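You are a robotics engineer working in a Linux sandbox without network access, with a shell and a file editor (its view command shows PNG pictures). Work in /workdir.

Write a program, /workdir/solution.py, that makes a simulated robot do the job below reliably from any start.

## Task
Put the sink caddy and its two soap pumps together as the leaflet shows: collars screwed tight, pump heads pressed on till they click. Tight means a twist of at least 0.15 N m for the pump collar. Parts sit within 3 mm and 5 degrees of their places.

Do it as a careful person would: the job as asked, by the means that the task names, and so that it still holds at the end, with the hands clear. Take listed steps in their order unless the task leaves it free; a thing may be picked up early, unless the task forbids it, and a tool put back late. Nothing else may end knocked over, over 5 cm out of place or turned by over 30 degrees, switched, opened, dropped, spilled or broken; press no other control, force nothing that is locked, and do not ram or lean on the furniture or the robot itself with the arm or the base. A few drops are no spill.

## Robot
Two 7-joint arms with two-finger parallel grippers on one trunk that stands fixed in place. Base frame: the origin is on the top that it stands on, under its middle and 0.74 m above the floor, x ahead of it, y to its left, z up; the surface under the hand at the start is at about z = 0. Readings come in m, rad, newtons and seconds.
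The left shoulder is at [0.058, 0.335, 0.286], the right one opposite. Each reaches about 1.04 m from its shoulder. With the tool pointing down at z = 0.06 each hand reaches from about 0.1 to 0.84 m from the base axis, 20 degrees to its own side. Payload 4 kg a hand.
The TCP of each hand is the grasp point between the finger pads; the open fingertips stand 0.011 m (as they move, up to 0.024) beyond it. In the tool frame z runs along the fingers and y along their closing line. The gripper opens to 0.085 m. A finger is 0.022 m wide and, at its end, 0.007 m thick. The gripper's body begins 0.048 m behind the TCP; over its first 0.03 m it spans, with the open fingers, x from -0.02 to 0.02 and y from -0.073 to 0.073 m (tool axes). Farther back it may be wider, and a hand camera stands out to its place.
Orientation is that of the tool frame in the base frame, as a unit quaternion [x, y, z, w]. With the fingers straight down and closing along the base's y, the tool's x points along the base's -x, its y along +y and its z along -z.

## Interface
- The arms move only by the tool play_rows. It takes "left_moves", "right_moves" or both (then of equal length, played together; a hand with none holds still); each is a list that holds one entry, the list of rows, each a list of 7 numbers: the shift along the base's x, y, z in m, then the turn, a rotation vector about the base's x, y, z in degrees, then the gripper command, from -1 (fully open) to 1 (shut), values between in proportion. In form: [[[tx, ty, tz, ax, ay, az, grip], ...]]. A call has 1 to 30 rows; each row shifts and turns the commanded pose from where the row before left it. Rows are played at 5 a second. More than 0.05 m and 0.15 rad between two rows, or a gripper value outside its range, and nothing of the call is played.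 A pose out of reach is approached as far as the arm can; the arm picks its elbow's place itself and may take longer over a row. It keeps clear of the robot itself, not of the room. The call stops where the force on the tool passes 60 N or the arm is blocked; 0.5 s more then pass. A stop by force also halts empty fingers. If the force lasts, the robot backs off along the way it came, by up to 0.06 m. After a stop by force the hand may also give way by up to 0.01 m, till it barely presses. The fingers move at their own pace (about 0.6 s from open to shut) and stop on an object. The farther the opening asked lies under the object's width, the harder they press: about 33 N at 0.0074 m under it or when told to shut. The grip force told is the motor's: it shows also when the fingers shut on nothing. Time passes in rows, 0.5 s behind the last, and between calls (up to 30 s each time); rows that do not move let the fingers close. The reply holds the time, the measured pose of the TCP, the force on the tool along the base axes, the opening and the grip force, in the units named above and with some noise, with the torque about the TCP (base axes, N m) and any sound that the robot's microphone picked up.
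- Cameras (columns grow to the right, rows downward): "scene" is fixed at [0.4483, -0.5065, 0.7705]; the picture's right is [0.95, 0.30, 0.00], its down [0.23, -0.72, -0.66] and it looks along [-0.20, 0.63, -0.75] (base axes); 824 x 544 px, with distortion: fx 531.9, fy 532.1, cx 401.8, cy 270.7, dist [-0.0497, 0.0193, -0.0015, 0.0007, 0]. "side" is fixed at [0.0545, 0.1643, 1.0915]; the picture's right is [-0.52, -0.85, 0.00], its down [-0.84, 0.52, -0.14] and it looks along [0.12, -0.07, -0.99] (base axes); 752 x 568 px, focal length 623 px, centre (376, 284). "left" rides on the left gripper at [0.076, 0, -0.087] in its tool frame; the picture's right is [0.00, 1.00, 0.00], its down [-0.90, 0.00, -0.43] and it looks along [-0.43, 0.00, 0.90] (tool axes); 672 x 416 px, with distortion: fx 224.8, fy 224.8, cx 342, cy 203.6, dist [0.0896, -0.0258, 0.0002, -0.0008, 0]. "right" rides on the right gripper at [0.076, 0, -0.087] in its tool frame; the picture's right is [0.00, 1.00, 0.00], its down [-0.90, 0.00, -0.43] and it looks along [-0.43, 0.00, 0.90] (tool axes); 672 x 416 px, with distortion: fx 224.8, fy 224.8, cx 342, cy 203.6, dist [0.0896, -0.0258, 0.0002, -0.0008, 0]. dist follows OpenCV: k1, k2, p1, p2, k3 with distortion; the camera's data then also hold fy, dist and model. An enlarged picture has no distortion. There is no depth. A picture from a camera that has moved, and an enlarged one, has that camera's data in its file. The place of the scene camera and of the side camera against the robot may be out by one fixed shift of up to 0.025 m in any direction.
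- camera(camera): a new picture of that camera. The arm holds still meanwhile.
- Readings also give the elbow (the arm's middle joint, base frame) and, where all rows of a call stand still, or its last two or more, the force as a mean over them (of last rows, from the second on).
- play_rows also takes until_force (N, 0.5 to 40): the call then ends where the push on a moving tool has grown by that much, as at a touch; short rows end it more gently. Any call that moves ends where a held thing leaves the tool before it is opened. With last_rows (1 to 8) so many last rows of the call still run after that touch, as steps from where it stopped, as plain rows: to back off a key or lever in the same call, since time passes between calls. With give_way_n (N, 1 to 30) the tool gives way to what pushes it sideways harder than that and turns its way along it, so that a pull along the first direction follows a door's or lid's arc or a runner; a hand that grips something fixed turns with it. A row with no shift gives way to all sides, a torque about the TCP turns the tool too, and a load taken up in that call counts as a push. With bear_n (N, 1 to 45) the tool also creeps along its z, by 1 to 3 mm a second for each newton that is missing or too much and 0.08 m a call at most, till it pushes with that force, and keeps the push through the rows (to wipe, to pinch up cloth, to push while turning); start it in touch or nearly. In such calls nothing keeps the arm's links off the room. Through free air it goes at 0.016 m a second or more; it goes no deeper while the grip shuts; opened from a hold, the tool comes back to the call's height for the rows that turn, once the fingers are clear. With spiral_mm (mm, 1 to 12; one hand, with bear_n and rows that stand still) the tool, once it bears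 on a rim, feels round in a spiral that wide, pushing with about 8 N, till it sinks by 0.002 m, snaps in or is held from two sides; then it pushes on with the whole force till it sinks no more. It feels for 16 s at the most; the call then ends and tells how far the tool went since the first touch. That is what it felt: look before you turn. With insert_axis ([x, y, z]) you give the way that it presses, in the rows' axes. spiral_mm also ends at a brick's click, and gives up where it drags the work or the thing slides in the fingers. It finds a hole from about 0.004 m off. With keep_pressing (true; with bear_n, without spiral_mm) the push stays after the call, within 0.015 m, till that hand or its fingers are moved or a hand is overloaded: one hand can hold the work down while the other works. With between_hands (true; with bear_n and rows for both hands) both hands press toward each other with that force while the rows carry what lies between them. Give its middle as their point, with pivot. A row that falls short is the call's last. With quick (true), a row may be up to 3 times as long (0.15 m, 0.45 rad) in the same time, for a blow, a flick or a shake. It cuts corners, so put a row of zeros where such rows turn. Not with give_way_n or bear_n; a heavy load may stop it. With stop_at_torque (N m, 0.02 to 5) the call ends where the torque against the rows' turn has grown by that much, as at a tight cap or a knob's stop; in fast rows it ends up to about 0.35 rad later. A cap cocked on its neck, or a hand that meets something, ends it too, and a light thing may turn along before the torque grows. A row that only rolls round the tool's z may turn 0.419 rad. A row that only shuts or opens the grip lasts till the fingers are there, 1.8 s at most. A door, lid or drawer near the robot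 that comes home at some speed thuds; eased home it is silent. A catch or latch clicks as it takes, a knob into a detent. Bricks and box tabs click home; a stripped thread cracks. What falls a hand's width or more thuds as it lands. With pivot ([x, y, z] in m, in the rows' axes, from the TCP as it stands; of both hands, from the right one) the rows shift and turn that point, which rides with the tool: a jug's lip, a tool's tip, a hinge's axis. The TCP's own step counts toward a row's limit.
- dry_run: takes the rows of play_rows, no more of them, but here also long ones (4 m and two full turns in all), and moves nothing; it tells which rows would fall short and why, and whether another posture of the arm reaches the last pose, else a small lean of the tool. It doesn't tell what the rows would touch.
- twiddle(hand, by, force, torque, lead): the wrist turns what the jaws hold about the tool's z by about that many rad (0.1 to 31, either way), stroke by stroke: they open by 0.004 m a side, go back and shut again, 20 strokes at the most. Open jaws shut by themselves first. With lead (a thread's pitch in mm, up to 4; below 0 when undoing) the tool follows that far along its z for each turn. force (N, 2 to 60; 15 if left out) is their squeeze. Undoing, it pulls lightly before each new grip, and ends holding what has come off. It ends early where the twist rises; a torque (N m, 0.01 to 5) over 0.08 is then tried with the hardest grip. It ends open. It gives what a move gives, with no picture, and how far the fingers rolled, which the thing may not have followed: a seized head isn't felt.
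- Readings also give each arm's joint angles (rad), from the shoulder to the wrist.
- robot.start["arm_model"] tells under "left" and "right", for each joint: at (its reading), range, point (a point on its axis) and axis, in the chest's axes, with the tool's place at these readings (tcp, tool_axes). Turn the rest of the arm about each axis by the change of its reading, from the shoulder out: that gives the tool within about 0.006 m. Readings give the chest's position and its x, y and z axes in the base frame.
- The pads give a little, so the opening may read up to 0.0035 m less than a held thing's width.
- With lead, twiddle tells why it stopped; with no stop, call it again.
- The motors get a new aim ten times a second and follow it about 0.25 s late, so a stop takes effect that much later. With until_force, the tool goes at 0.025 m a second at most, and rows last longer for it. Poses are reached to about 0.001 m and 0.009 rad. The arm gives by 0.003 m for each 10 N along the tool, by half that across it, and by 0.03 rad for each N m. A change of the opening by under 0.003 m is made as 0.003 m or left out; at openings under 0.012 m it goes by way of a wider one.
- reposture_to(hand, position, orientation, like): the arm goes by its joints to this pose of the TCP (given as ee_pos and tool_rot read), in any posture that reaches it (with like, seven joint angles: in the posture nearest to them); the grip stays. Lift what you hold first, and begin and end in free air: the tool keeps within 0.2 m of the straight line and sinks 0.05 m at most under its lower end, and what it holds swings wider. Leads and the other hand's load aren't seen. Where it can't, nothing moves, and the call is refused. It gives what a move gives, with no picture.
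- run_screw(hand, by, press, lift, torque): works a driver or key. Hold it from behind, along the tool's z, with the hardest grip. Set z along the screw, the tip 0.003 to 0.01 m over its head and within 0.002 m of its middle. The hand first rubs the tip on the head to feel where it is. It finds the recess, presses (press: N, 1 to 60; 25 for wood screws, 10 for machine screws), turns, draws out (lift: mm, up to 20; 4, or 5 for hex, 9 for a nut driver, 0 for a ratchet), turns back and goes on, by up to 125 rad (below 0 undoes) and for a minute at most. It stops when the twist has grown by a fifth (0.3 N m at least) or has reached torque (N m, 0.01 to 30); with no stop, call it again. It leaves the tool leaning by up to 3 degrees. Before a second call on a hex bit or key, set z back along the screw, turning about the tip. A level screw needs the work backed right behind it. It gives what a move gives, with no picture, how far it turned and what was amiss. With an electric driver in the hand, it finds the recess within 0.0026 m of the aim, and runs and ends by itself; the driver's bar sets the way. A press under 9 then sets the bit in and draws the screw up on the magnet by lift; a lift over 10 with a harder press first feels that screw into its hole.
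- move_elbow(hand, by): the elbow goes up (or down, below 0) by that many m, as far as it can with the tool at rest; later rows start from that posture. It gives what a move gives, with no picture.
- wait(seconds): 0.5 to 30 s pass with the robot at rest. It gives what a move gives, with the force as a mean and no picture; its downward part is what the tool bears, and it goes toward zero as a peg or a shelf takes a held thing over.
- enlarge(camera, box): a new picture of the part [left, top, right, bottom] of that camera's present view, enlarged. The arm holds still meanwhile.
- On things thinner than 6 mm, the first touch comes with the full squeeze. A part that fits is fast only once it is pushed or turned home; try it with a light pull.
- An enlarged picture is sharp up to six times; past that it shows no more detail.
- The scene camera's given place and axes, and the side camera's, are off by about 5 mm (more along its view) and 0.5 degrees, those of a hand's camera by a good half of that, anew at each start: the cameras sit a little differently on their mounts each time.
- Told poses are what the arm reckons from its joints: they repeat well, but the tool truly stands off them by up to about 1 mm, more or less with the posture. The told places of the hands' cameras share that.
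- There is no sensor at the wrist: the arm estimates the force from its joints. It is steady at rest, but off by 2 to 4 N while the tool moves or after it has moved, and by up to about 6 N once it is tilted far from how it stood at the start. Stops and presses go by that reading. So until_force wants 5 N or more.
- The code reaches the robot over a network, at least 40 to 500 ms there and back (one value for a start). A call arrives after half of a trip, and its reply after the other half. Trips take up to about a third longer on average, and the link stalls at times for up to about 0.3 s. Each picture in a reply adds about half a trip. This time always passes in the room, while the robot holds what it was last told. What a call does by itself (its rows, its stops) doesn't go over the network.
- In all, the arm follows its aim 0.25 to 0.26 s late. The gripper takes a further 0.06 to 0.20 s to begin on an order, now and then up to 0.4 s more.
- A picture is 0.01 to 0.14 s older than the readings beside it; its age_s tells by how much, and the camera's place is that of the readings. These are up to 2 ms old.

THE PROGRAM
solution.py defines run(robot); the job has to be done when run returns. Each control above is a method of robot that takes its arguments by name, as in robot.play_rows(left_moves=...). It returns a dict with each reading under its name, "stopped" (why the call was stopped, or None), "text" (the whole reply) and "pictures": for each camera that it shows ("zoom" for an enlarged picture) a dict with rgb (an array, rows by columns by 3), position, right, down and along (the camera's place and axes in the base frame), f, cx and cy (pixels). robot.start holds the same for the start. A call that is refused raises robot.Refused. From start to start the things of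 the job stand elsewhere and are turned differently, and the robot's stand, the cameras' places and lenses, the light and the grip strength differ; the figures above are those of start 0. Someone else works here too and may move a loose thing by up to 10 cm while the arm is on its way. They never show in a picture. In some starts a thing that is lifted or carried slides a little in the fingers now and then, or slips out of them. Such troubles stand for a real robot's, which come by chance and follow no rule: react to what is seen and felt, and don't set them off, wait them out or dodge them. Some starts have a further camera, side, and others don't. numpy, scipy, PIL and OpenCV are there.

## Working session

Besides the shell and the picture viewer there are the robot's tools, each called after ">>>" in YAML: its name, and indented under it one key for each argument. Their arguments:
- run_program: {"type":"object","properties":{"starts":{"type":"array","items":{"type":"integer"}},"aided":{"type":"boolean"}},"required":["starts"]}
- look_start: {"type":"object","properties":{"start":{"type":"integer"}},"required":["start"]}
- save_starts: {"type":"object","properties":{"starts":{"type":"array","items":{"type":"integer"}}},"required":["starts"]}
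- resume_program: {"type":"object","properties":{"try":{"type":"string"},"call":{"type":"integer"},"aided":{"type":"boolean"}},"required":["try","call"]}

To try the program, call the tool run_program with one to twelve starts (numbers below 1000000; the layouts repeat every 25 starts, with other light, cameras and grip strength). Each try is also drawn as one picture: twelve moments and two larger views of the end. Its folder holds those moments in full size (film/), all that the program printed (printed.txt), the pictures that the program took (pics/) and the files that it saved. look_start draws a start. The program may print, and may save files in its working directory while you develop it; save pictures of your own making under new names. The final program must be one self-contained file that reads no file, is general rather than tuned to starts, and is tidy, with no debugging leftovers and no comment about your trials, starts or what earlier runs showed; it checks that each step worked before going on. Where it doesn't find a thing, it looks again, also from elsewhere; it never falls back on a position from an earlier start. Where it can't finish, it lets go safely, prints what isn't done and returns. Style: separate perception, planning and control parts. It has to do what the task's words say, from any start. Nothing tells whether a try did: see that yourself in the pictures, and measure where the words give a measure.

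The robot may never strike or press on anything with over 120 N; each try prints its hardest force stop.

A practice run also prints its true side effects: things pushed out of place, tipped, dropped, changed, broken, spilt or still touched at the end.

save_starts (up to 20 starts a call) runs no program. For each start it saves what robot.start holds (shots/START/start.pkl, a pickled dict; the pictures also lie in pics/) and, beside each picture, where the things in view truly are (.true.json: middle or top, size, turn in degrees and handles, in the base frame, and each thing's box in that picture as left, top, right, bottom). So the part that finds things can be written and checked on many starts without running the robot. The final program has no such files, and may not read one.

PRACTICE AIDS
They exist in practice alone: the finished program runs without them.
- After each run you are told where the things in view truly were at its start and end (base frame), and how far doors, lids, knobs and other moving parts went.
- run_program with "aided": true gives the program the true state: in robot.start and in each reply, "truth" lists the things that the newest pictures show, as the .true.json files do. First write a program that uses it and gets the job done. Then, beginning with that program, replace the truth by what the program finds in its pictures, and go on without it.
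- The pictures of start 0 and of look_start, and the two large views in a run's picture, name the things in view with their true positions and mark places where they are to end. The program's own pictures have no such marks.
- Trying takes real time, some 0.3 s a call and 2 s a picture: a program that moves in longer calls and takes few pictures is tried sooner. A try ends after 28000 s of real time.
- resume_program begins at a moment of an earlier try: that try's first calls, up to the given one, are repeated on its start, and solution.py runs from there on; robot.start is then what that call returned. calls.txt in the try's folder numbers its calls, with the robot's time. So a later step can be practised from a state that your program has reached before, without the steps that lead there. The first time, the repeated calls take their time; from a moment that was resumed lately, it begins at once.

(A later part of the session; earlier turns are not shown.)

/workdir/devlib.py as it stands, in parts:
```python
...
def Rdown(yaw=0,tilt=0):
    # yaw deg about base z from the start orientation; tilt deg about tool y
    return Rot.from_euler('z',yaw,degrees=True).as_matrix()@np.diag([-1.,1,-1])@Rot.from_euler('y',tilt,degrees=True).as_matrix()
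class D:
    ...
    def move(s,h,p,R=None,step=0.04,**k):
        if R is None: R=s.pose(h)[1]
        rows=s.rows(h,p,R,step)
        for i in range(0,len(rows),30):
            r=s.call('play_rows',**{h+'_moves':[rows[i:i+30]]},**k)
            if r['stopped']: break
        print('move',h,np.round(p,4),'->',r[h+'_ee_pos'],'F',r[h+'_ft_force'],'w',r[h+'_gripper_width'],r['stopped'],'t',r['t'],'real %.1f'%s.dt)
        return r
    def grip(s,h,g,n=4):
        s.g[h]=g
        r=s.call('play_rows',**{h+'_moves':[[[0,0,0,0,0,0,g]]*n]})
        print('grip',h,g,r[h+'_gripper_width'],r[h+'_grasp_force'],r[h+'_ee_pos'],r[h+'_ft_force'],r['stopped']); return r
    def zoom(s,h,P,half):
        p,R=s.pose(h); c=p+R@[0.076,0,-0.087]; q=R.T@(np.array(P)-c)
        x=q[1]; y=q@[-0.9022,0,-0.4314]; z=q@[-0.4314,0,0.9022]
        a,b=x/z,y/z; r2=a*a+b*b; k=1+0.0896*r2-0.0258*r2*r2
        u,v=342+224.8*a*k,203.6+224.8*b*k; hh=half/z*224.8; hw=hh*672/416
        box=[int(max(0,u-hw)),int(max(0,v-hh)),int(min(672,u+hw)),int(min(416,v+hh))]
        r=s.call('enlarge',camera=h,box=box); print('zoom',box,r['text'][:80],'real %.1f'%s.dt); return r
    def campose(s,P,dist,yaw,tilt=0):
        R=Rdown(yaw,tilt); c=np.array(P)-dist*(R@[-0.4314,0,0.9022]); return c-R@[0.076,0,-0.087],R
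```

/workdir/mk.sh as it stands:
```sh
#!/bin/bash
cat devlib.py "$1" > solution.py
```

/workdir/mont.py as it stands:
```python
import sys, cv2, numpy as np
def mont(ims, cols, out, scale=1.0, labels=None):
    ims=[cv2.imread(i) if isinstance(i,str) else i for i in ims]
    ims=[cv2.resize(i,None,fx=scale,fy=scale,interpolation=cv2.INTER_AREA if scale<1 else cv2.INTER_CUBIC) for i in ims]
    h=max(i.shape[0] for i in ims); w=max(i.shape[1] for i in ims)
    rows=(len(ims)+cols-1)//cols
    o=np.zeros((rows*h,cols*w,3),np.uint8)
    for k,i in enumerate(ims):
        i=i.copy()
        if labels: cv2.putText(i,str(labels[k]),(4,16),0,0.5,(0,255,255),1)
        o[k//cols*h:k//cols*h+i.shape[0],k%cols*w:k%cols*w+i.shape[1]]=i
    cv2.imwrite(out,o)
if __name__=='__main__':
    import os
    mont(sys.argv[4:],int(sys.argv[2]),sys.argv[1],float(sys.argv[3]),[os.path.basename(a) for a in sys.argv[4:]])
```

```bash
cd /workdir; ls runs; head -c 3500 runs/003*/printed.txt; ls runs/003*/pics/*.png; cd runs/003*/pics; python3 /workdir/mont.py /workdir/tmp/a.png 2 1 $(ls 0*.png | tail -n +5 | head -8)
```

```text
001_start0
003_start0
/workdir/runs/003_start0 2
{'stopped': None, 'text': 'right hand would fall short: row 2, 3 (row 2: joint 4 at its end (1 is at the shoulder); short by 0.058 m and 0.0 rad; no clear posture reaches the last pose from here; it does with the tool turned by [-0.209, -0.157, 0.0] rad about the base axes)', 'right hand would fall short': 'row 2, 3 (row 2: joint 4 at its end (1 is at the shoulder); short by 0.058 m and 0.0 rad; no clear posture reaches the last pose from here; it does with the tool turned by [-0.209, -0.157, 0.0] rad about the base axes)', 'truth': [{'name': 'sink caddy', 'centre': [0.3, 0.078, 0.018], 'size': [0.232, 0.08, 0.036], 'yaw':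 -168.0, 'tilt': 0, 'foot_top_z': [0.0, 0.036]}, {'name': 'amber soap bottle', 'centre': [0.216, 0.221, 0.052], 'size': [0.052, 0.052, 0.104], 'yaw': -105.0, 'tilt': 0, 'foot_top_z': [0.0, 0.104]}, {'name': 'pump barrel', 'centre': [0.224, -0.188, 0.072], 'size': [0.025, 0.025, 0.107], 'yaw': 153.0, 'tilt': 0, 'foot_top_z': [0.018, 0.125]}, {'name': 'pump spring', 'centre': [0.14, 0.229, 0.013], 'size': [0.012, 0.012, 0.026], 'yaw': -145.0, 'tilt': 0, 'foot_top_z': [0.0, 0.026]}, {'name': 'pump plunger', 'centre': [0.143, -0.147, 0.041], 'size': [0.012, 0.012, 0.054], 'yaw': 153.0, 'tilt': 0, 'foot_top_z': [0.014, 0.068]}, {'name': 'green soap bottle', 'centre': [0.311, -0.231, 0.052], 'size': [0.052, 0.052, 0.104], 'yaw': -24.0, 'tilt': 0, 'foot_top_z': [0.0, 0.104]}, {'name': 'pump barrel', 'centre': [0.184, -0.168, 0.072], 'size': [0.025, 0.025, 0.107], 'yaw': 153.0, 'tilt': 0, 'foot_top_z': [0.018, 0.125]}, {'name': 'pump spring', 'centre': [0.415, -0.238, 0.013], 'size': [0.012, 0.012, 0.026], 'yaw': 7.0, 'tilt': 0, 'foot_top_z': [0.0, 0.026]}, {'name': 'pump plunger', 'centre': [0.108, -0.129, 0.041], 'size': [0.012, 0.012, 0.054], 'yaw': 153.0, 'tilt': 0, 'foot_top_z': [0.014, 0.068]}, {'name': 'brush cup', 'centre': [0.207, 0.382, 0.024], 'size': [0.052, 0.052, 0.048], 'yaw': 62.0, 'tilt': 0, 'foot_top_z': [0.0, 0.048]}, {'name': 'pot brush', 'centre': [0.374, 0.276, 0.041], 'size': [0.043, 0.043, 0.081], 'yaw': 76.0, 'tilt': 0, 'foot_top_z': [0.0, 0.081]}, {'name': 'pump collar', 'centre': [0.296, 0.287, 0.015], 'size': [0.033, 0.033, 0.03], 'yaw': 55.0, 'tilt': 0, 'foot_top_z': [0.0, 0.03]}, {'name': 'pump head', 'centre': [0.368, 0.349, 0.012], 'size': [0.026, 0.053, 0.024], 'yaw': -153.0, 'tilt': 0, 'foot_top_z': [0.0, 0.024]}, {'name': 'pump collar', 'centre':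 [0.098, 0.074, 0.015], 'size': [0.033, 0.033, 0.03], 'yaw': -171.0, 'tilt': 0, 'foot_top_z': [0.0, 0.03]}, {'name': 'pump head', 'centre': [0.492, -0.011, 0.012], 'size': [0.026, 0.053, 0.024], 'yaw': -60.0, 'tilt': 0, 'foot_top_z': [0.0, 0.024]}, {'name': 'thumb nut', 'centre': [0.385, 0.608, 0.008], 'size': [0.026, 0.026, 0.016], 'yaw': 180.0, 'tilt': 0, 'foot_top_z': [0.0, 0.016]}], 'pictures': {}} 1.2125277519226074
every row is in reach 0.21466660499572754
every row is in reach 0.20412445068359375
move right [ 0.36 -0.1   0.25] -> [0.3597, -0.1005, 0.2497] F [0.1, -1.8, 0.3] w 0.0851 None t 1.9 real 1.0
{'stopped': None, 'text': "t: 1.9\nleft_ee_pos: [0.399, 0.5795, 0.3533]\nleft_tool_rot: [0.001, 1.0, 0.0, 0.0]\nleft_ft_force: [0.0, 0.0, 0.1]\nleft_ft_torque: [-0.01, -0.02, -0.01]\nleft_gripper_width: 0.0851\nleft_grasp_force: 0.0\nleft_joint angles: [-0.363, 0.262, 0.374, 1.415, -0.096, 1.482, -2.407]\nleft_elbow: [0.162, 0.3749, 0.6919]\nright_ee_pos: [0.3597, -0.1005, 0.2497]\nright_tool_rot: [0.0, 1.0, 0.002, 0.00runs/003_start0/pics/000_left.png
runs/003_start0/pics/000_right.png
runs/003_start0/pics/000_scene.png
runs/003_start0/pics/000_side.png
runs/003_start0/pics/006_zoom.png
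runs/003_start0/pics/009_zoom.png
runs/003_start0/pics/013_zoom.png
runs/003_start0/pics/016_right.png
runs/003_start0/pics/017_zoom.png
runs/003_start0/pics/018_zoom.png
runs/003_start0/pics/020_zoom.png
runs/003_start0/pics/021_zoom.png
runs/003_start0/pics/022_scene.png
```

View /workdir/tmp/a.png

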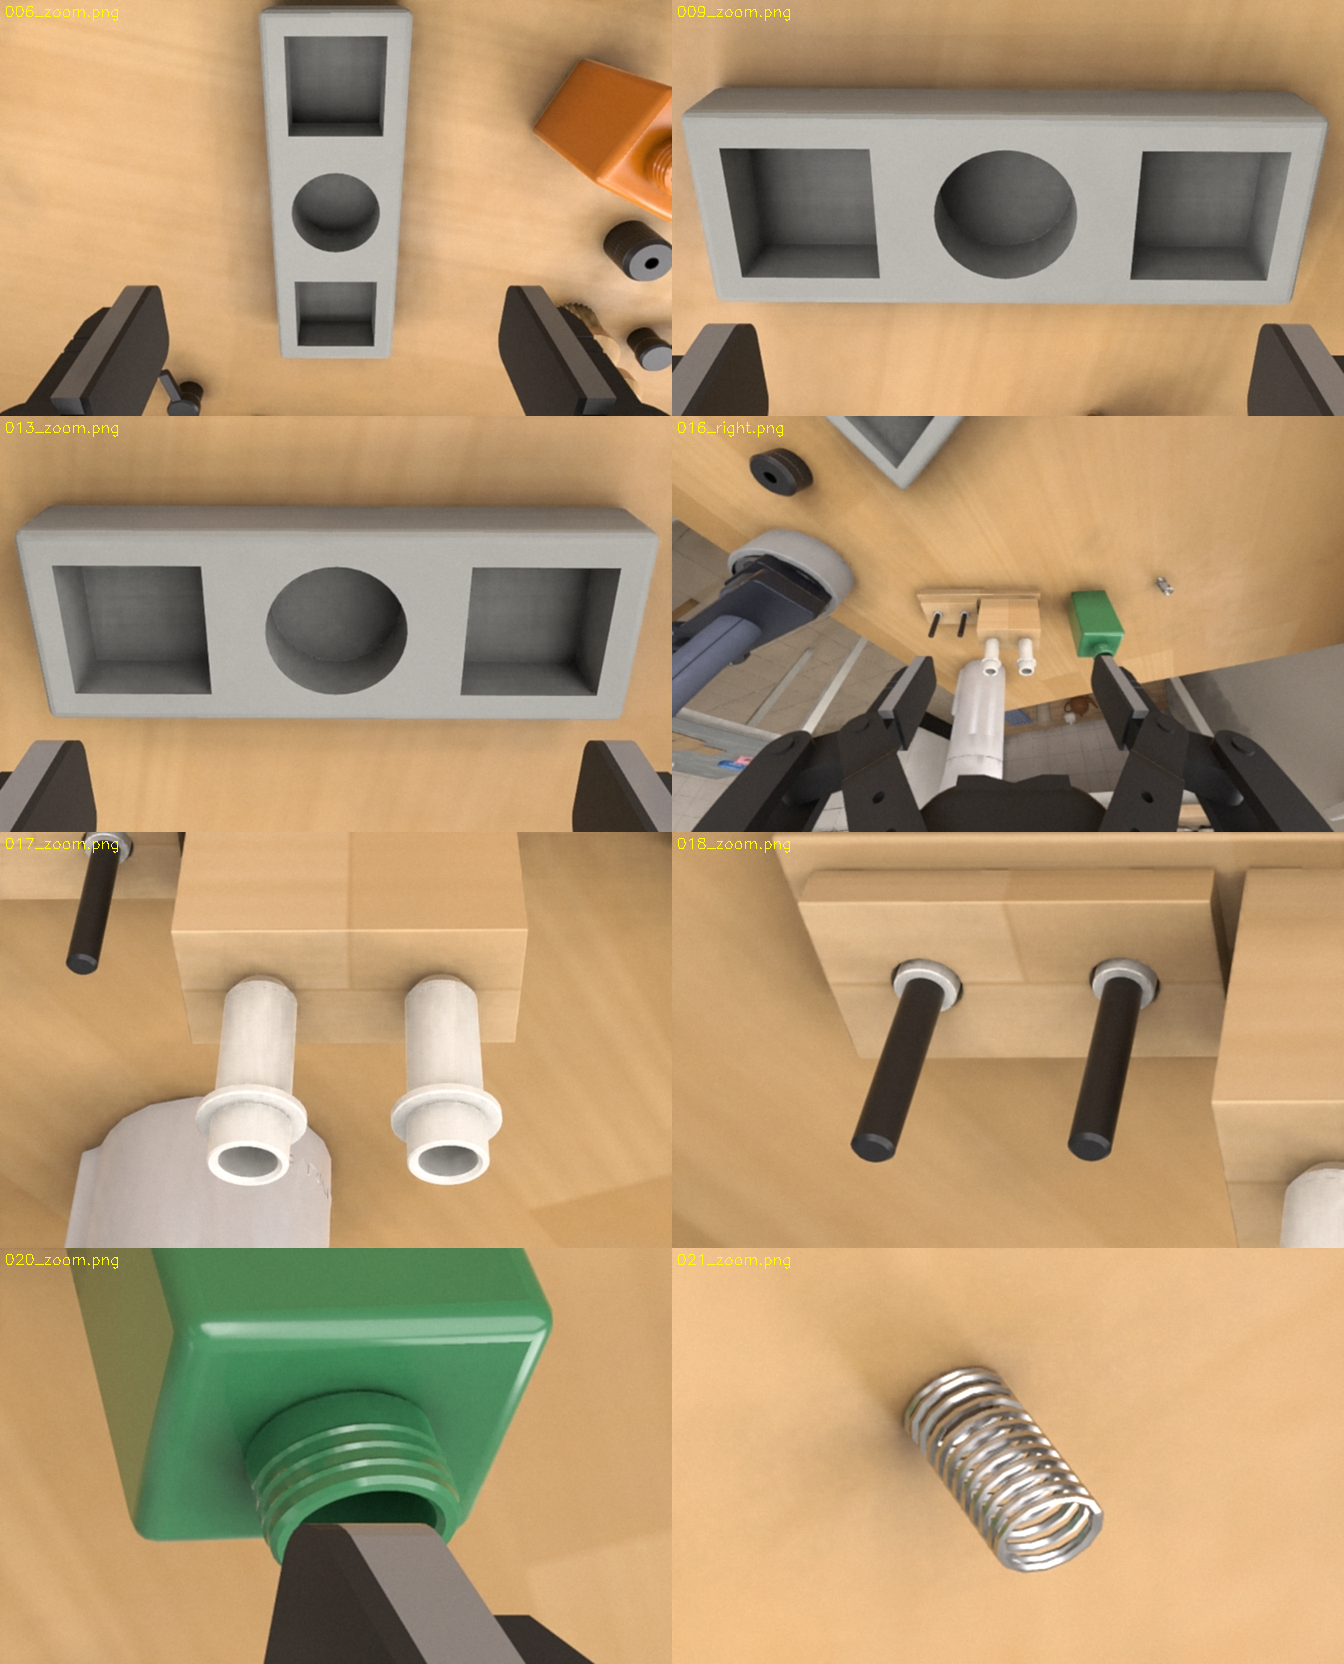

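```bash
cd /workdir; cat > e2.py <<'EOF'
def run(robot):
    d=D(robot)
    p,R=d.campose([0.33,0.0,0.25],0.33,-90,-64.45)
    d.move('left',[0.35,0.4,0.33],Rdown(-90)); d.move('left',p,R)
    d.move('right',[0.33,0,0.16],Rdown(0))
    d.zoom('left',[0.33,0,0.27],0.13)
    d.move('right',[0.33,0,0.16],Rdown(90))
    d.zoom('left',[0.33,0,0.27],0.13)
    for g in (-0.25,0.3,1):
        d.grip('right',g); d.zoom('left',[0.33,0,0.22],0.08)
    d.grip('right',0.2)
    def show(P,z,yaw,name,h):
        d.move('right',[P[0],P[1],0.2],Rdown(yaw)); d.move('right',[P[0],P[1],z],step=0.02); d.grip('right',1)
        d.zoom('right',[P[0],P[1],z-0.005],0.03)
        d.move('right',[P[0],P[1],0.25],step=0.02)
        d.move('right',[0.33,0.1,0.25+h],Rdown(90)); d.zoom('left',[0.33,0.1,0.25],max(h*1.3,0.03)); d.zoom('right',[0.33,0.1,0.25+h-0.01],0.04)
        if name in('collar','head'):
            d.move('right',[0.33,0.1,0.27],Rdown(90,-60)); d.zoom('left',[0.33,0.1,0.265],0.03)
        d.move('right',[P[0],P[1],0.25],Rdown(yaw)); d.move('right',[P[0],P[1],z+0.02],step=0.02);d.move('right',[P[0],P[1],z],step=0.005,until_force=6); d.grip('right',0)
        d.move('right',[P[0],P[1],0.2],step=0.02)
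    show([0.224,-0.188],0.124,63+90,'barrel',0.05)
    show([0.143,-0.147],0.062,63+90,'plunger',0.025)
    show([0.492,-0.011],0.022,30,'head',0.01)
    show([0.098,0.074],0.026,180,'collar',0.01)
EOF
./mk.sh e2.py
```

```text
(no output)
```

>>> run_program:
  starts: [0]

```text
start 0: the program ran to its end; ended at 116 s after 69 calls; force stops 0; side effects: none; picture: runs/004_start0/film.png
truly, at the start (base frame, m): sink caddy middle [0.3, 0.078, 0.018], turned -168.0 degrees; amber soap bottle middle [0.216, 0.221, 0.052], turned -105.0 degrees; pump barrel middle [0.224, -0.188, 0.072], turned 153.0 degrees; pump spring middle [0.14, 0.229, 0.013], turned -145.0 degrees; pump plunger middle [0.143, -0.147, 0.041], turned 153.0 degrees; green soap bottle middle [0.311, -0.231, 0.052], turned -24.0 degrees; pump barrel middle [0.184, -0.168, 0.072], turned 153.0 degrees; pump spring middle [0.415, -0.238, 0.013], turned 7.0 degrees; pump plunger middle [0.108, -0.129, 0.041], turned 153.0 degrees; brush cup middle [0.207, 0.382, 0.024], turned 62.0 degrees; pot brush middle [0.374, 0.276, 0.041], turned 76.0 degrees; pump collar middle [0.296, 0.287, 0.015], turned 55.0 degrees; pump head middle [0.368, 0.349, 0.012], turned -153.0 degrees; pump collar middle [0.098, 0.074, 0.015], turned -171.0 degrees; pump head middle [0.492, -0.011, 0.012], turned -60.0 degrees; thumb nut middle [0.385, 0.608, 0.008], turned 180.0 degrees
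truly, at the end (base frame, m): sink caddy middle [0.3, 0.078, 0.018], turned -168.0 degrees; amber soap bottle middle [0.216, 0.221, 0.052], turned -105.0 degrees; pump barrel middle [0.225, -0.187, 0.072], turned 154.0 degrees; pump spring middle [0.14, 0.229, 0.013], turned -145.0 degrees; pump plunger middle [0.144, -0.146, 0.041], turned 153.0 degrees; green soap bottle middle [0.311, -0.231, 0.052], turned -24.0 degrees; pump barrel middle [0.185, -0.166, 0.072], turned 154.0 degrees; pump spring middle [0.415, -0.238, 0.013], turned 7.0 degrees; pump plunger middle [0.108, -0.128, 0.041], turned 153.0 degrees; brush cup middle [0.207, 0.382, 0.024], turned 62.0 degrees; pot brush middle [0.374, 0.276, 0.041], turned 76.0 degrees; pump collar middle [0.296, 0.287, 0.015], turned 55.0 degrees; pump head middle [0.368, 0.349, 0.012], turned -153.0 degrees; pump collar middle [0.088, 0.092, 0.015], turned -163.0 degrees; pump head middle [0.491, -0.011, 0.012], turned -60.0 degrees; drip stand middle [0.166, -0.157, 0.038], turned -117.0 degrees
.1001, 0.2712] F [2.6, 0.3, 0.8] w 0.025 None t 74.5 real 3.0
zoom [294, 188, 388, 247] 7.07 times; it has an f, cx and cy of its own real 1.4
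move right [ 0.492 -0.011  0.25 ] -> [0.4929, -0.0112, 0.2503] F [4.0, -0.5, -1.8] w 0.025 None t 77.5 real 4.3
move right [ 0.492 -0.011  0.042] -> [0.4917, -0.0114, 0.0416] F [2.0, -1.1, -0.7] w 0.025 None t 80.4 real 3.8
move right [ 0.492 -0.011  0.022] -> [0.492, -0.0102, 0.0244] F [1.1, -2.4, 0.3] w 0.025 stopped in row 4 (right hand): the force on the tool changed by as much as was asked; the commanded pose now lies on the row's line, as far along as the tool got t 82.2 real 3.2
grip right 0 0.0422 0.1 [0.492, -0.0102, 0.0244] [1.3, -2.3, -0.2] None
move right [ 0.492 -0.011  0.2  ] -> [0.4916, -0.0112, 0.1999] F [0.8, -0.9, -1.5] w 0.0422 None t 86.7 real 2.3
move right [0.098 0.074 0.2  ] -> [0.2181, 0.047, 0.1992] F [1.6, -1.3, -1.6] w 0.0422 None t 90.1 real 4.2
move right [0.098 0.074 0.026] -> [0.0989, 0.0746, 0.0356] F [3.6, -6.6, 19.9] w 0.0525 None t 93.0 real 3.1
grip right 1 0.0528 20.4 [0.0987, 0.0747, 0.0355] [3.2, -6.5, 19.7] None
zoom [256, 194, 431, 302] 3.89 times; it has an f, cx and cy of its own real 1.3
move right [0.098 0.074 0.25 ] -> [0.0976, 0.0742, 0.0757] F [1.3, -1.6, 0.1] w 0.0 stopped in row 3 (right hand): the held thing left the tool; the commanded pose is now the measured one t 96.0 real 1.9
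move right [0.33 0.1  0.26] -> [0.3303, 0.0997, 0.2598] F [2.1, -1.8, -0.7] w 0.0 None t 98.4 real 2.6
zoom [294, 174, 389, 232] 7.10 times; it has an f, cx and cy of its own real 1.8
zoom [221, 179, 463, 329] 2.83 times; it has an f, cx and cy of its own real 1.0
move right [0.33 0.1  0.27] -> [0.3299, 0.1003, 0.271] F [2.5, 0.2, -1.6] w 0.0 None t 101.1 real 2.5
zoom [294, 188, 388, 246] 7.18 times; it has an f, cx and cy of its own real 1.3
move right [0.098 0.074 0.25 ] -> [0.0983, 0.0734, 0.2488] F [1.9, -0.4, -1.3] w 0.0 None t 107.9 real 6.6
move right [0.098 0.074 0.046] -> [0.0977, 0.0747, 0.0538] F [0.2, -3.4, 19.3] w 0.0 None t 110.8 real 4.2
move right [0.098 0.074 0.026] -> [0.0982, 0.0746, 0.0539] F [1.1, -1.2, 4.1] w 0.0 stopped in row 2 (right hand): the force on the tool changed by as much as was asked; the commanded pose now lies on the row's line, as far along as the tool got t 111.9 real 2.0
grip right 0 0.0422 0.0 [0.0975, 0.0744, 0.0539] [2.4, 0.1, -0.3] None
move right [0.098 0.074 0.2  ] -> [0.098, 0.0743, 0.2003] F [-0.1, -0.8, -0.7] w 0.0422 None t 116.0 real 2.8
```

```bash
cd /workdir; R=$(ls -d runs/* | tail -1); cat $R/printed.txt | cut -c1-200; cd $R/pics; python3 /workdir/mont.py /workdir/tmp/a.png 2 1 $(ls 0*.png | tail -n +5 | head -6);  python3 /workdir/mont.py /workdir/tmp/b.png 3 0.8 $(ls 0*.png | tail -n +10)
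```

```text
move left [0.35 0.4  0.33] -> [0.3493, 0.4, 0.3298] F [-0.8, -0.9, -0.9] w 0.0851 None t 3.0 real 1.8
move left [0.33   0.2187 0.281 ] -> [0.3311, 0.2196, 0.281] F [0.3, -1.4, -1.3] w 0.0851 None t 5.5 real 1.5
move right [0.33 0.   0.16] -> [0.33, 0.0005, 0.1603] F [0.0, -1.3, -0.1] w 0.0851 None t 7.1 real 1.9
zoom [199, 128, 484, 304] 2.40 times; it has an f, cx and cy of its own real 1.7
move right [0.33 0.   0.16] -> [0.3305, 0.0004, 0.1601] F [1.3, -1.8, -0.8] w 0.0851 None t 10.6 real 1.9
zoom [199, 128, 484, 305] 2.38 times; it has an f, cx and cy of its own real 1.8
grip right -0.25 0.0531 0.1 [0.3301, 0.0003, 0.1599] [1.6, -1.8, -0.5] None
zoom [254, 128, 429, 237] 3.85 times; it has an f, cx and cy of its own real 1.0
grip right 0.3 0.0301 0.1 [0.3301, 0.0004, 0.1598] [1.6, -1.7, -0.5] None
zoom [254, 128, 429, 237] 3.85 times; it has an f, cx and cy of its own real 1.0
grip right 1 0.0 24.7 [0.3301, 0.0003, 0.1598] [1.4, -1.8, -0.6] None
zoom [254, 128, 429, 237] 3.85 times; it has an f, cx and cy of its own real 1.4
grip right 0.2 0.0339 0.0 [0.3301, 0.0003, 0.1598] [1.5, -1.7, -0.6] None
move right [ 0.224 -0.188  0.2  ] -> [0.2409, -0.1563, 0.1934] F [2.1, -2.1, -0.2] w 0.0339 None t 20.9 real 1.5
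move right [ 0.224 -0.188  0.124] -> [0.2227, -0.1875, 0.1355] F [-2.9, -5.1, 32.3] w 0.0416 None t 22.4 real 1.3
grip right 1 0.0378 21.8 [0.2228, -0.1879, 0.1366] [-3.2, -6.4, 35.1] None
zoom [255, 190, 427, 296] 3.96 times; it has an f, cx and cy of its own real 1.1
move right [ 0.224 -0.188  0.25 ] -> [0.2234, -0.1886, 0.1706] F [1.9, -0.8, -2.0] w 0.0 stopped in row 3 (right hand): the held thing left the tool; the commanded pose is now the measured one t 25.4 
move right [0.33 0.1  0.3 ] -> [0.3292, 0.1005, 0.3001] F [0.8, -0.9, 0.0] w 0.0 None t 27.8 real 1.8
zoom [239, 140, 443, 266] 3.33 times; it has an f, cx and cy of its own real 1.7
zoom [219, 178, 461, 327] 2.84 times; it has an f, cx and cy of its own real 1.1
move right [ 0.224 -0.188  0.25 ] -> [0.2653, -0.0719, 0.2694] F [0.7, -0.1, 0.9] w 0.0 None t 30.1 real 1.4
move right [ 0.224 -0.188  0.144] -> [0.2245, -0.1859, 0.1489] F [2.0, 2.5, 11.9] w 0.0 None t 32.5 real 1.8
move right [ 0.224 -0.188  0.124] -> [0.2245, -0.1868, 0.1488] F [0.5, 0.2, 0.9] w 0.0 stopped in row 2 (right hand): the force on the tool changed by as much as was asked; the commanded pose now lies
grip right 0 0.0429 0.1 [0.2245, -0.1868, 0.1488] [0.7, 0.0, -0.1] None
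move right [ 0.224 -0.188  0.2  ] -> [0.2235, -0.188, 0.2005] F [1.5, -2.5, -0.1] w 0.0429 None t 36.7 real 0.8
move right [ 0.143 -0.147  0.2  ] -> [0.143, -0.147, 0.1996] F [0.9, -0.6, -0.1] w 0.0429 None t 38.1 real 0.9
move right [ 0.143 -0.147  0.062] -> [0.1445, -0.1452, 0.0916] F [3.0, -0.9, -1.9] w 0.0429 None t 40.5 real 1.3
grip right 1 0.0 26.1 [0.1444, -0.1453, 0.0918] [2.3, -0.3, -0.7] None
zoom [268, 182, 421, 276] 4.44 times; it has an f, cx and cy of its own real 1.2
move right [ 0.143 -0.147  0.25 ] -> [0.1427, -0.1475, 0.2504] F [2.2, -1.5, -0.4] w 0.0 None t 44.9 real 1.8
move right [0.33  0.1   0.275] -> [0.3296, 0.0999, 0.2751] F [0.2, -2.8, 0.2] w 0.0 None t 47.2 real 1.5
zoom [290, 171, 392, 235] 6.52 times; it has an f, cx and cy of its own real 1.7
zoom [220, 179, 461, 328] 2.85 times; it has an f, cx and cy of its own real 0.8
move right [ 0.143 -0.147  0.25 ] -> [0.1437, -0.1476, 0.25] F [0.8, 0.2, -1.1] w 0.0 None t 50.1 real 1.8
move right [ 0.143 -0.147  0.082] -> [0.1428, -0.1455, 0.0965] F [1.2, -0.6, -1.4] w 0.0 None t 53.0 real 2.1
move right [ 0.143 -0.147  0.062] -> [0.1438, -0.1439, 0.0928] F [1.7, -0.4, -1.5] w 0.0 None t 54.0 real 1.6
grip right 0 0.0422 0.0 [0.1439, -0.1438, 0.0929] [2.0, -0.8, -1.3] None
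move right [ 0.143 -0.147  0.2  ] -> [0.1431, -0.1472, 0.1993] F [2.5, -1.5, -1.6] w 0.0422 None t 57.8 real 1.3
move right [ 0.492 -0.011  0.2  ] -> [0.4915, -0.0107, 0.1998] F [1.7, -1.0, 0.4] w 0.0422 None t 61.6 real 2.5
move right [ 0.492 -0.011  0.022] -> [0.4924, -0.0107, 0.0223] F [2.3, -1.3, 2.5] w 0.0422 None t 64.1 real 2.6
grip right 1 0.025 33.0 [0.4929, -0.0102, 0.0242] [2.3, -2.0, 6.1] None
zoom [248, 197, 434, 312] 3.66 times; it has an f, cx and cy of its own real 1.3
move right [ 0.492 -0.011  0.25 ] -> [0.4912, -0.0124, 0.2475] F [2.4, -1.4, 0.5] w 0.025 None t 69.5 real 3.7
move right [0.33 0.1  0.26] -> [0.3298, 0.1012, 0.2599] F [-0.2, -0.1, -2.1] w 0.025 None t 71.7 real 3.4
zoom [294, 174, 389, 232] 7.10 times; it has an f, cx and cy of its own real 1.2
zoom [220, 176, 462, 327] 2.81 times; it has an f, cx and cy of its own real 1.1
move right [0.33 0.1  0.27] -> [0.3295, 0.1001, 0.2712] F [2.6, 0.3, 0.8] w 0.025 None t 74.5 real 3.0
zoom [294, 188, 388, 247] 7.07 times; it has an f, cx and cy of its own real 1.4
move right [ 0.492 -0.011  0.25 ] -> [0.4929, -0.0112, 0.2503] F [4.0, -0.5, -1.8] w 0.025 None t 77.5 real 4.3
move right [ 0.492 -0.011  0.042] -> [0.4917, -0.0114, 0.0416] F [2.0, -1.1, -0.7] w 0.025 None t 80.4 real 3.8
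move right [ 0.492 -0.011  0.022] -> [0.492, -0.0102, 0.0244] F [1.1, -2.4, 0.3] w 0.025 stopped in row 4 (right hand): the force on the tool changed by as much as was asked; the commanded pose now li
grip right 0 0.0422 0.1 [0.492, -0.0102, 0.0244] [1.3, -2.3, -0.2] None
move right [ 0.492 -0.011  0.2  ] -> [0.4916, -0.0112, 0.1999] F [0.8, -0.9, -1.5] w 0.0422 None t 86.7 real 2.3
move right [0.098 0.074 0.2  ] -> [0.2181, 0.047, 0.1992] F [1.6, -1.3, -1.6] w 0.0422 None t 90.1 real 4.2
move right [0.098 0.074 0.026] -> [0.0989, 0.0746, 0.0356] F [3.6, -6.6, 19.9] w 0.0525 None t 93.0 real 3.1
grip right 1 0.0528 20.4 [0.0987, 0.0747, 0.0355] [3.2, -6.5, 19.7] None
zoom [256, 194, 431, 302] 3.89 times; it has an f, cx and cy of its own real 1.3
move right [0.098 0.074 0.25 ] -> [0.0976, 0.0742, 0.0757] F [1.3, -1.6, 0.1] w 0.0 stopped in row 3 (right hand): the held thing left the tool; the commanded pose is now the measured one t 96.0 real 
move right [0.33 0.1  0.26] -> [0.3303, 0.0997, 0.2598] F [2.1, -1.8, -0.7] w 0.0 None t 98.4 real 2.6
zoom [294, 174, 389, 232] 7.10 times; it has an f, cx and cy of its own real 1.8
zoom [221, 179, 463, 329] 2.83 times; it has an f, cx and cy of its own real 1.0
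move right [0.33 0.1  0.27] -> [0.3299, 0.1003, 0.271] F [2.5, 0.2, -1.6] w 0.0 None t 101.1 real 2.5
zoom [294, 188, 388, 246] 7.18 times; it has an f, cx and cy of its own real 1.3
move right [0.098 0.074 0.25 ] -> [0.0983, 0.0734, 0.2488] F [1.9, -0.4, -1.3] w 0.0 None t 107.9 real 6.6
move right [0.098 0.074 0.046] -> [0.0977, 0.0747, 0.0538] F [0.2, -3.4, 19.3] w 0.0 None t 110.8 real 4.2
move right [0.098 0.074 0.026] -> [0.0982, 0.0746, 0.0539] F [1.1, -1.2, 4.1] w 0.0 stopped in row 2 (right hand): the force on the tool changed by as much as was asked; the commanded pose now lies on
grip right 0 0.0422 0.0 [0.0975, 0.0744, 0.0539] [2.4, 0.1, -0.3] None
move right [0.098 0.074 0.2  ] -> [0.098, 0.0743, 0.2003] F [-0.1, -0.8, -0.7] w 0.0422 None t 116.0 real 2.8
```

View /workdir/tmp/a.png

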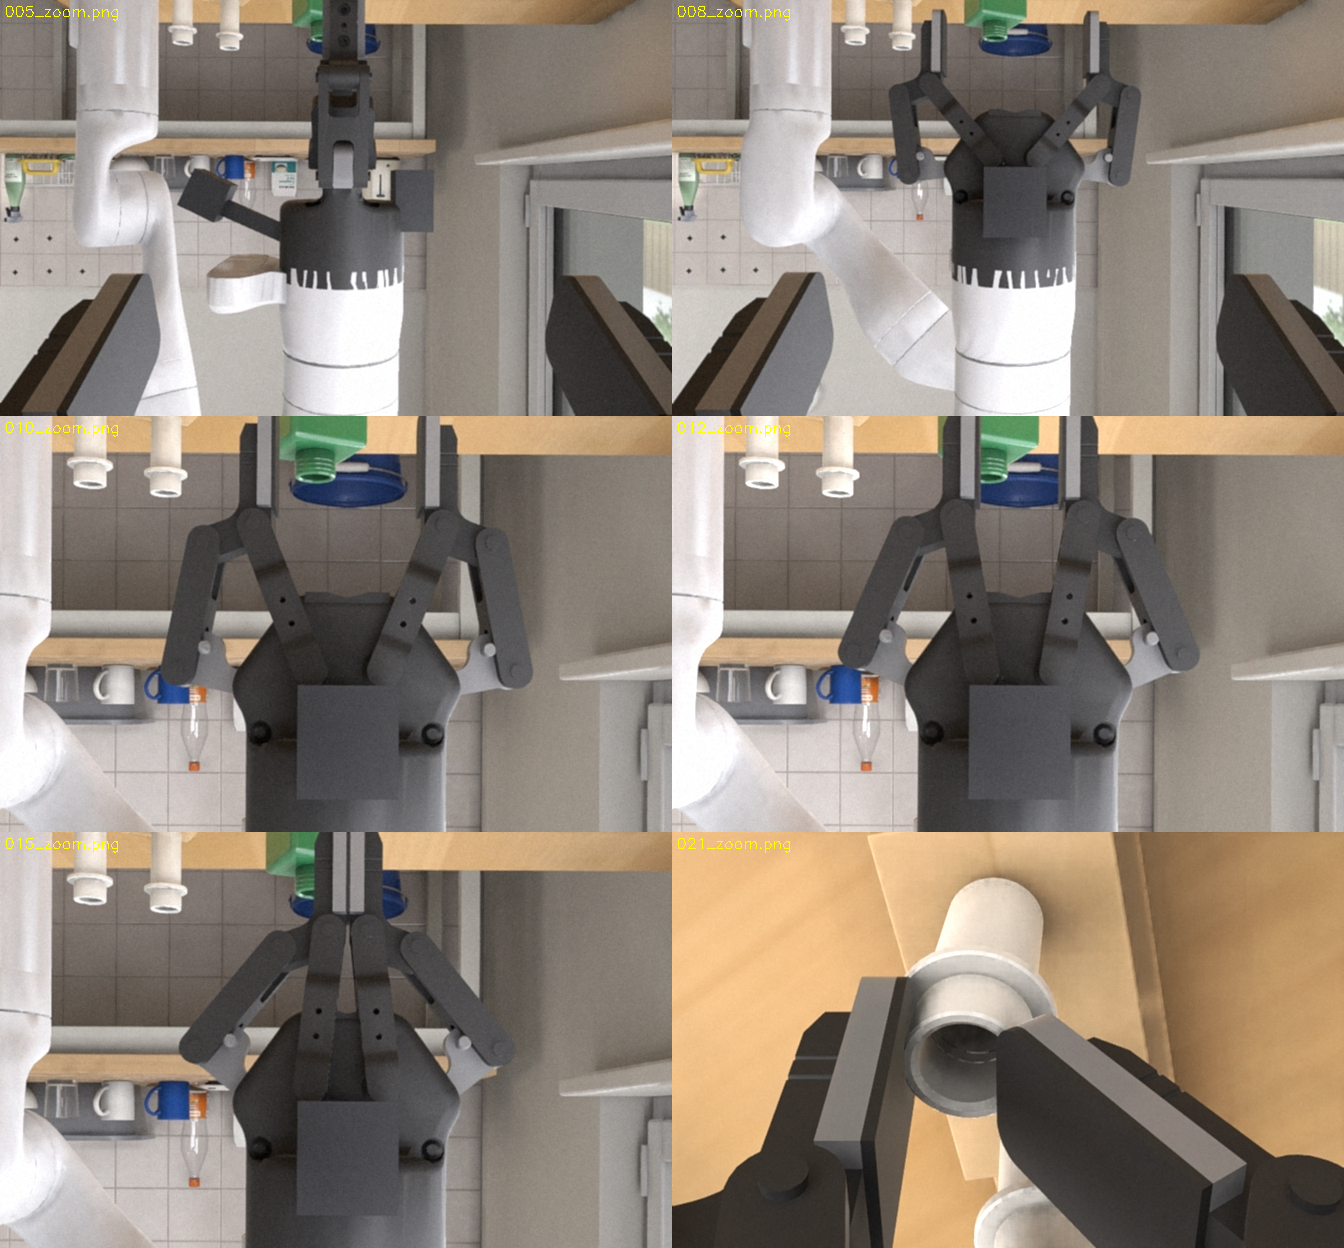

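View /workdir/tmp/b.png

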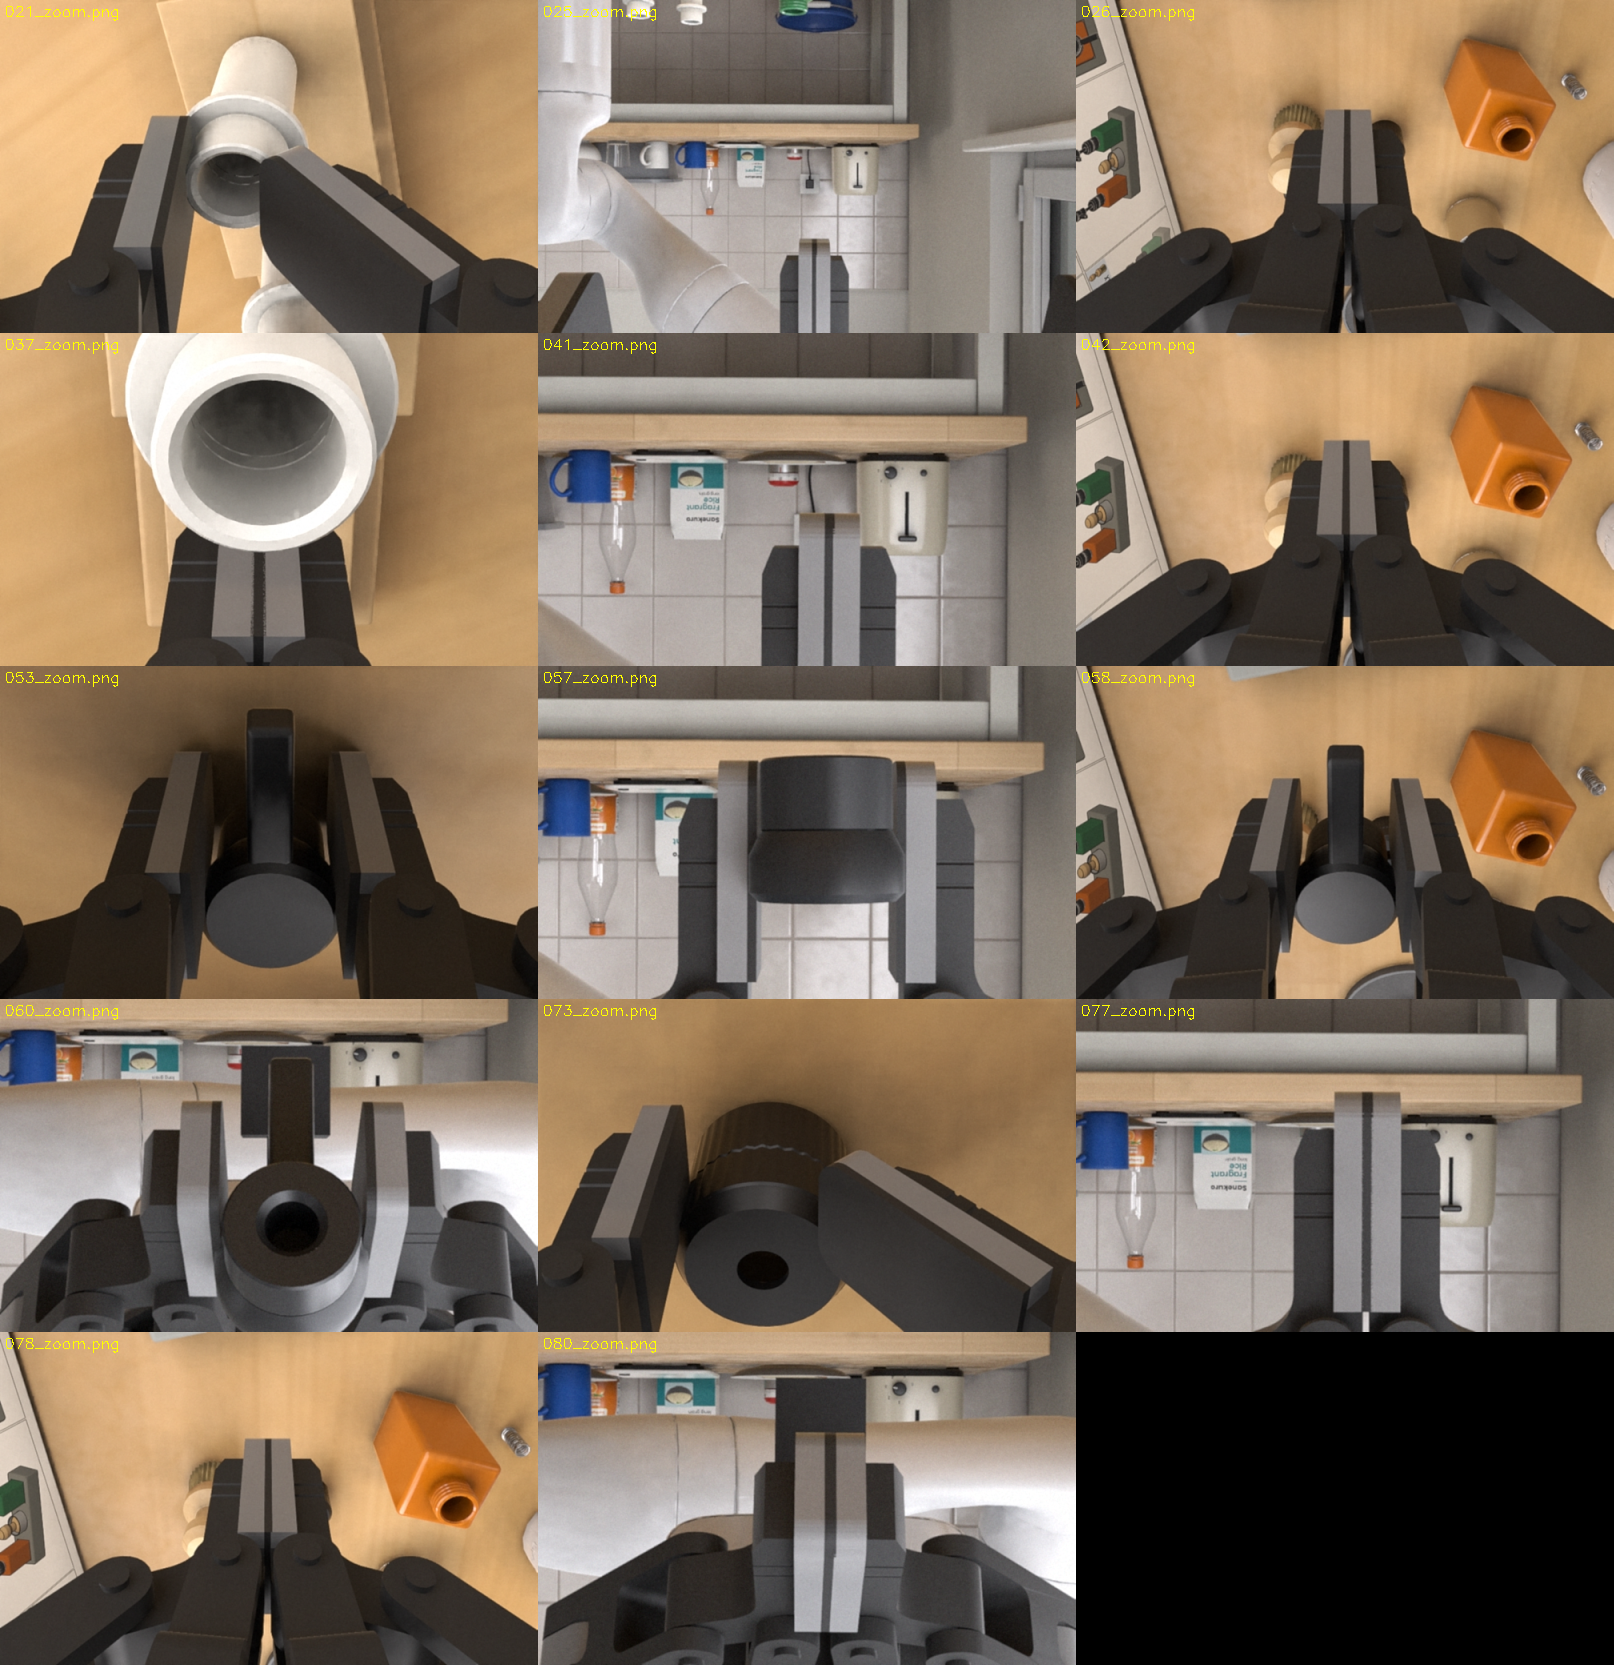

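```bash
cd /workdir; cat > camlib.py <<'EOF'
import numpy as np, cv2, json, pickle
class Cam:
    def __init__(s,p):
        s.rgb=p.get('rgb'); s.c=np.array(p['position'],float); s.R=np.array([p['right'],p['down'],p['along']],float)
        s.f=p['f']; s.fy=p.get('fy',p['f']); s.cx=p['cx']; s.cy=p['cy']; s.d=np.array(p.get('dist',[0]*5),float)
    def proj(s,P):
        q=(np.asarray(P,float)-s.c)@s.R.T; z=np.maximum(q[...,2],1e-3); x=q[...,0]/z; y=q[...,1]/z
        r2=x*x+y*y; k1,k2,p1,p2,k3=s.d; k=1+k1*r2+k2*r2**2+k3*r2**3
        u=s.cx+s.f*(x*k+2*p1*x*y+p2*(r2+2*x*x)); v=s.cy+s.fy*(y*k+p1*(r2+2*y*y)+2*p2*x*y)
        bad=(q[...,2]<0.01)|(r2>3.2)
        return np.stack([np.where(bad,-1e4,u),np.where(bad,-1e4,v)],-1)
    def ray(s,uv):
        K=np.array([[s.f,0,s.cx],[0,s.fy,s.cy],[0,0,1]]); n=cv2.undistortPoints(np.array(uv,float).reshape(-1,1,2),K,s.d).reshape(-1,2)
        r=np.c_[n,np.ones(len(n))]@s.R; return r/np.linalg.norm(r,axis=1,keepdims=True)
    def plane(s,uv,axis,val):
        r=s.ray(uv); return s.c+r*((val-s.c[axis])/r[:,axis])[:,None]
def load(path):
    p=json.load(open(path.replace('.png','')+'.json')); p['rgb']=cv2.imread(path.replace('.png','')+'.png')[:,:,::-1]; return Cam(p)
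EOF
python3 - <<'EOF'
from camlib import *
from mont import mont
np.set_printoptions(precision=4,suppress=True)
P='runs/004_start0/pics/'
c=load(P+'005_zoom'); print('tool x,z'); 
for n,uv in dict(cam1=(178,203),cam2=(197,169),cam3=(237,183),cam4=(217,222),vis1=(207,258),vis2=(209,310),vis3=(283,303),box1=(395,171),box2=(433,171),box3=(433,232),body1=(280,203),body2=(403,205),wr1=(282,330),wr2=(400,330),f1=(320,0),f2=(366,0),k1=(309,115),k2=(377,115)).items():
    p=c.plane([uv],1,0.0)[0]; print(n,round(0.33-p[0],4),round(0.1603-p[2],4))
print('y,z')
for nm,pts in {'008':[(260,11),(270,11),(250,30),(250,75),(218,90),(226,183),(275,160),(280,205),(312,168),(375,237),(320,112)],'010':[(255,0),(240,10),(238,90),(190,115),(162,255),(175,268),(233,275),(305,178)],'012':[(273,0),(273,85),(222,103),(167,240),(190,256)],'015':[(315,0),(313,85),(270,100),(180,215),(200,234)]}.items():
    c=load(P+nm+'_zoom')
    print(nm,[(round(0.33-p[0],4),round(0.16-p[2],4)) for p in c.plane(pts,1,0.012).tolist()])
c=load(P+'057_zoom'); s=1/0.8
print('head',[(round(0.33-p[0],4),round(0.26-p[2],4)) for p in c.plane(np.array([(222,93),(356,93),(222,163),(211,195),(211,225),(222,236),(366,210),(185,96),(185,314),(160,133),(140,158)])*s,1,0.101).tolist()])
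c=load(P+'077_zoom')
print('closed',[(round(0.33-p[0],4),round(0.26-p[2],4)) for p in c.plane(np.array([(259,94),(325,94),(259,312),(233,131),(219,152)])*s,1,0.111).tolist()])
# orthophotos
ims=[]
for i in range(12):
    d=pickle.load(open(f'shots/{i}/start.pkl','rb'))
    xs=np.arange(1.1,-0.7,-0.005); ys=np.arange(1.2,-1.4,-0.005)
    G=np.stack(np.broadcast_arrays(xs[:,None],ys[None,:],0.0),-1); o=np.zeros(G.shape,np.uint8)
    for k in ('side','scene'):
        c=Cam(d['pictures'][k]); uv=c.proj(G).astype(np.float32); w=cv2.remap(c.rgb,uv[...,0],uv[...,1],1)
        hsv=cv2.cvtColor(w,cv2.COLOR_RGB2HSV); ho=cv2.cvtColor(o,cv2.COLOR_RGB2HSV)
        m=(hsv[...,1]>ho[...,1]); o[m]=w[m]
    o=o[:,:,::-1].copy()
    for p in [(0.06,0.33),(0.06,-0.33),(0,0)]: cv2.circle(o,(int((1.2-p[1])/0.005),int((1.1-p[0])/0.005)),9,(255,0,0),1)
    ims.append(o)
mont(ims,3,'tmp/a.png',1,list(range(12)))
EOF
```

```text
tool x,z
cam1 0.0953 -0.1038
cam2 0.0837 -0.083
cam3 0.0592 -0.0916
cam4 0.0714 -0.1155
vis1 0.0776 -0.1375
vis2 0.0763 -0.1694
vis3 0.031 -0.1651
box1 -0.0376 -0.0842
box2 -0.0609 -0.0842
box3 -0.0609 -0.1216
body1 0.0328 -0.1038
body2 -0.0425 -0.105
wr1 0.0316 -0.1817
wr2 -0.0407 -0.1816
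f1 0.0083 0.0205
f2 -0.0199 0.0205
k1 0.015 -0.0499
k2 -0.0266 -0.0499
y,z
008 [(0.0434, 0.0097), (0.0375, 0.0097), (0.0494, -0.0015), (0.0494, -0.0282), (0.0684, -0.0371), (0.0637, -0.0923), (0.0346, -0.0786), (0.0316, -0.1053), (0.0126, -0.0834), (-0.0247, -0.1243), (0.0079, -0.0502)]
010 [(0.0284, 0.0162), (0.0339, 0.0126), (0.0347, -0.0168), (0.0523, -0.026), (0.0627, -0.0775), (0.0579, -0.0823), (0.0366, -0.0848), (0.0101, -0.0492)]
012 [(0.0218, 0.0162), (0.0218, -0.015), (0.0406, -0.0216), (0.0608, -0.072), (0.0524, -0.0778)]
015 [(0.0064, 0.0162), (0.0072, -0.015), (0.023, -0.0205), (0.0561, -0.0628), (0.0487, -0.0698)]
head [(0.007, 0.0244), (-0.0171, 0.0244), (0.007, 0.0119), (0.0089, 0.0061), (0.0089, 0.0008), (0.007, -0.0012), (-0.0189, 0.0034), (0.0136, 0.0239), (0.0136, -0.0152), (0.0181, 0.0173), (0.0217, 0.0128)]
closed [(0.0001, 0.0237), (-0.0112, 0.0237), (0.0002, -0.0137), (0.0046, 0.0173), (0.007, 0.0137)]
```

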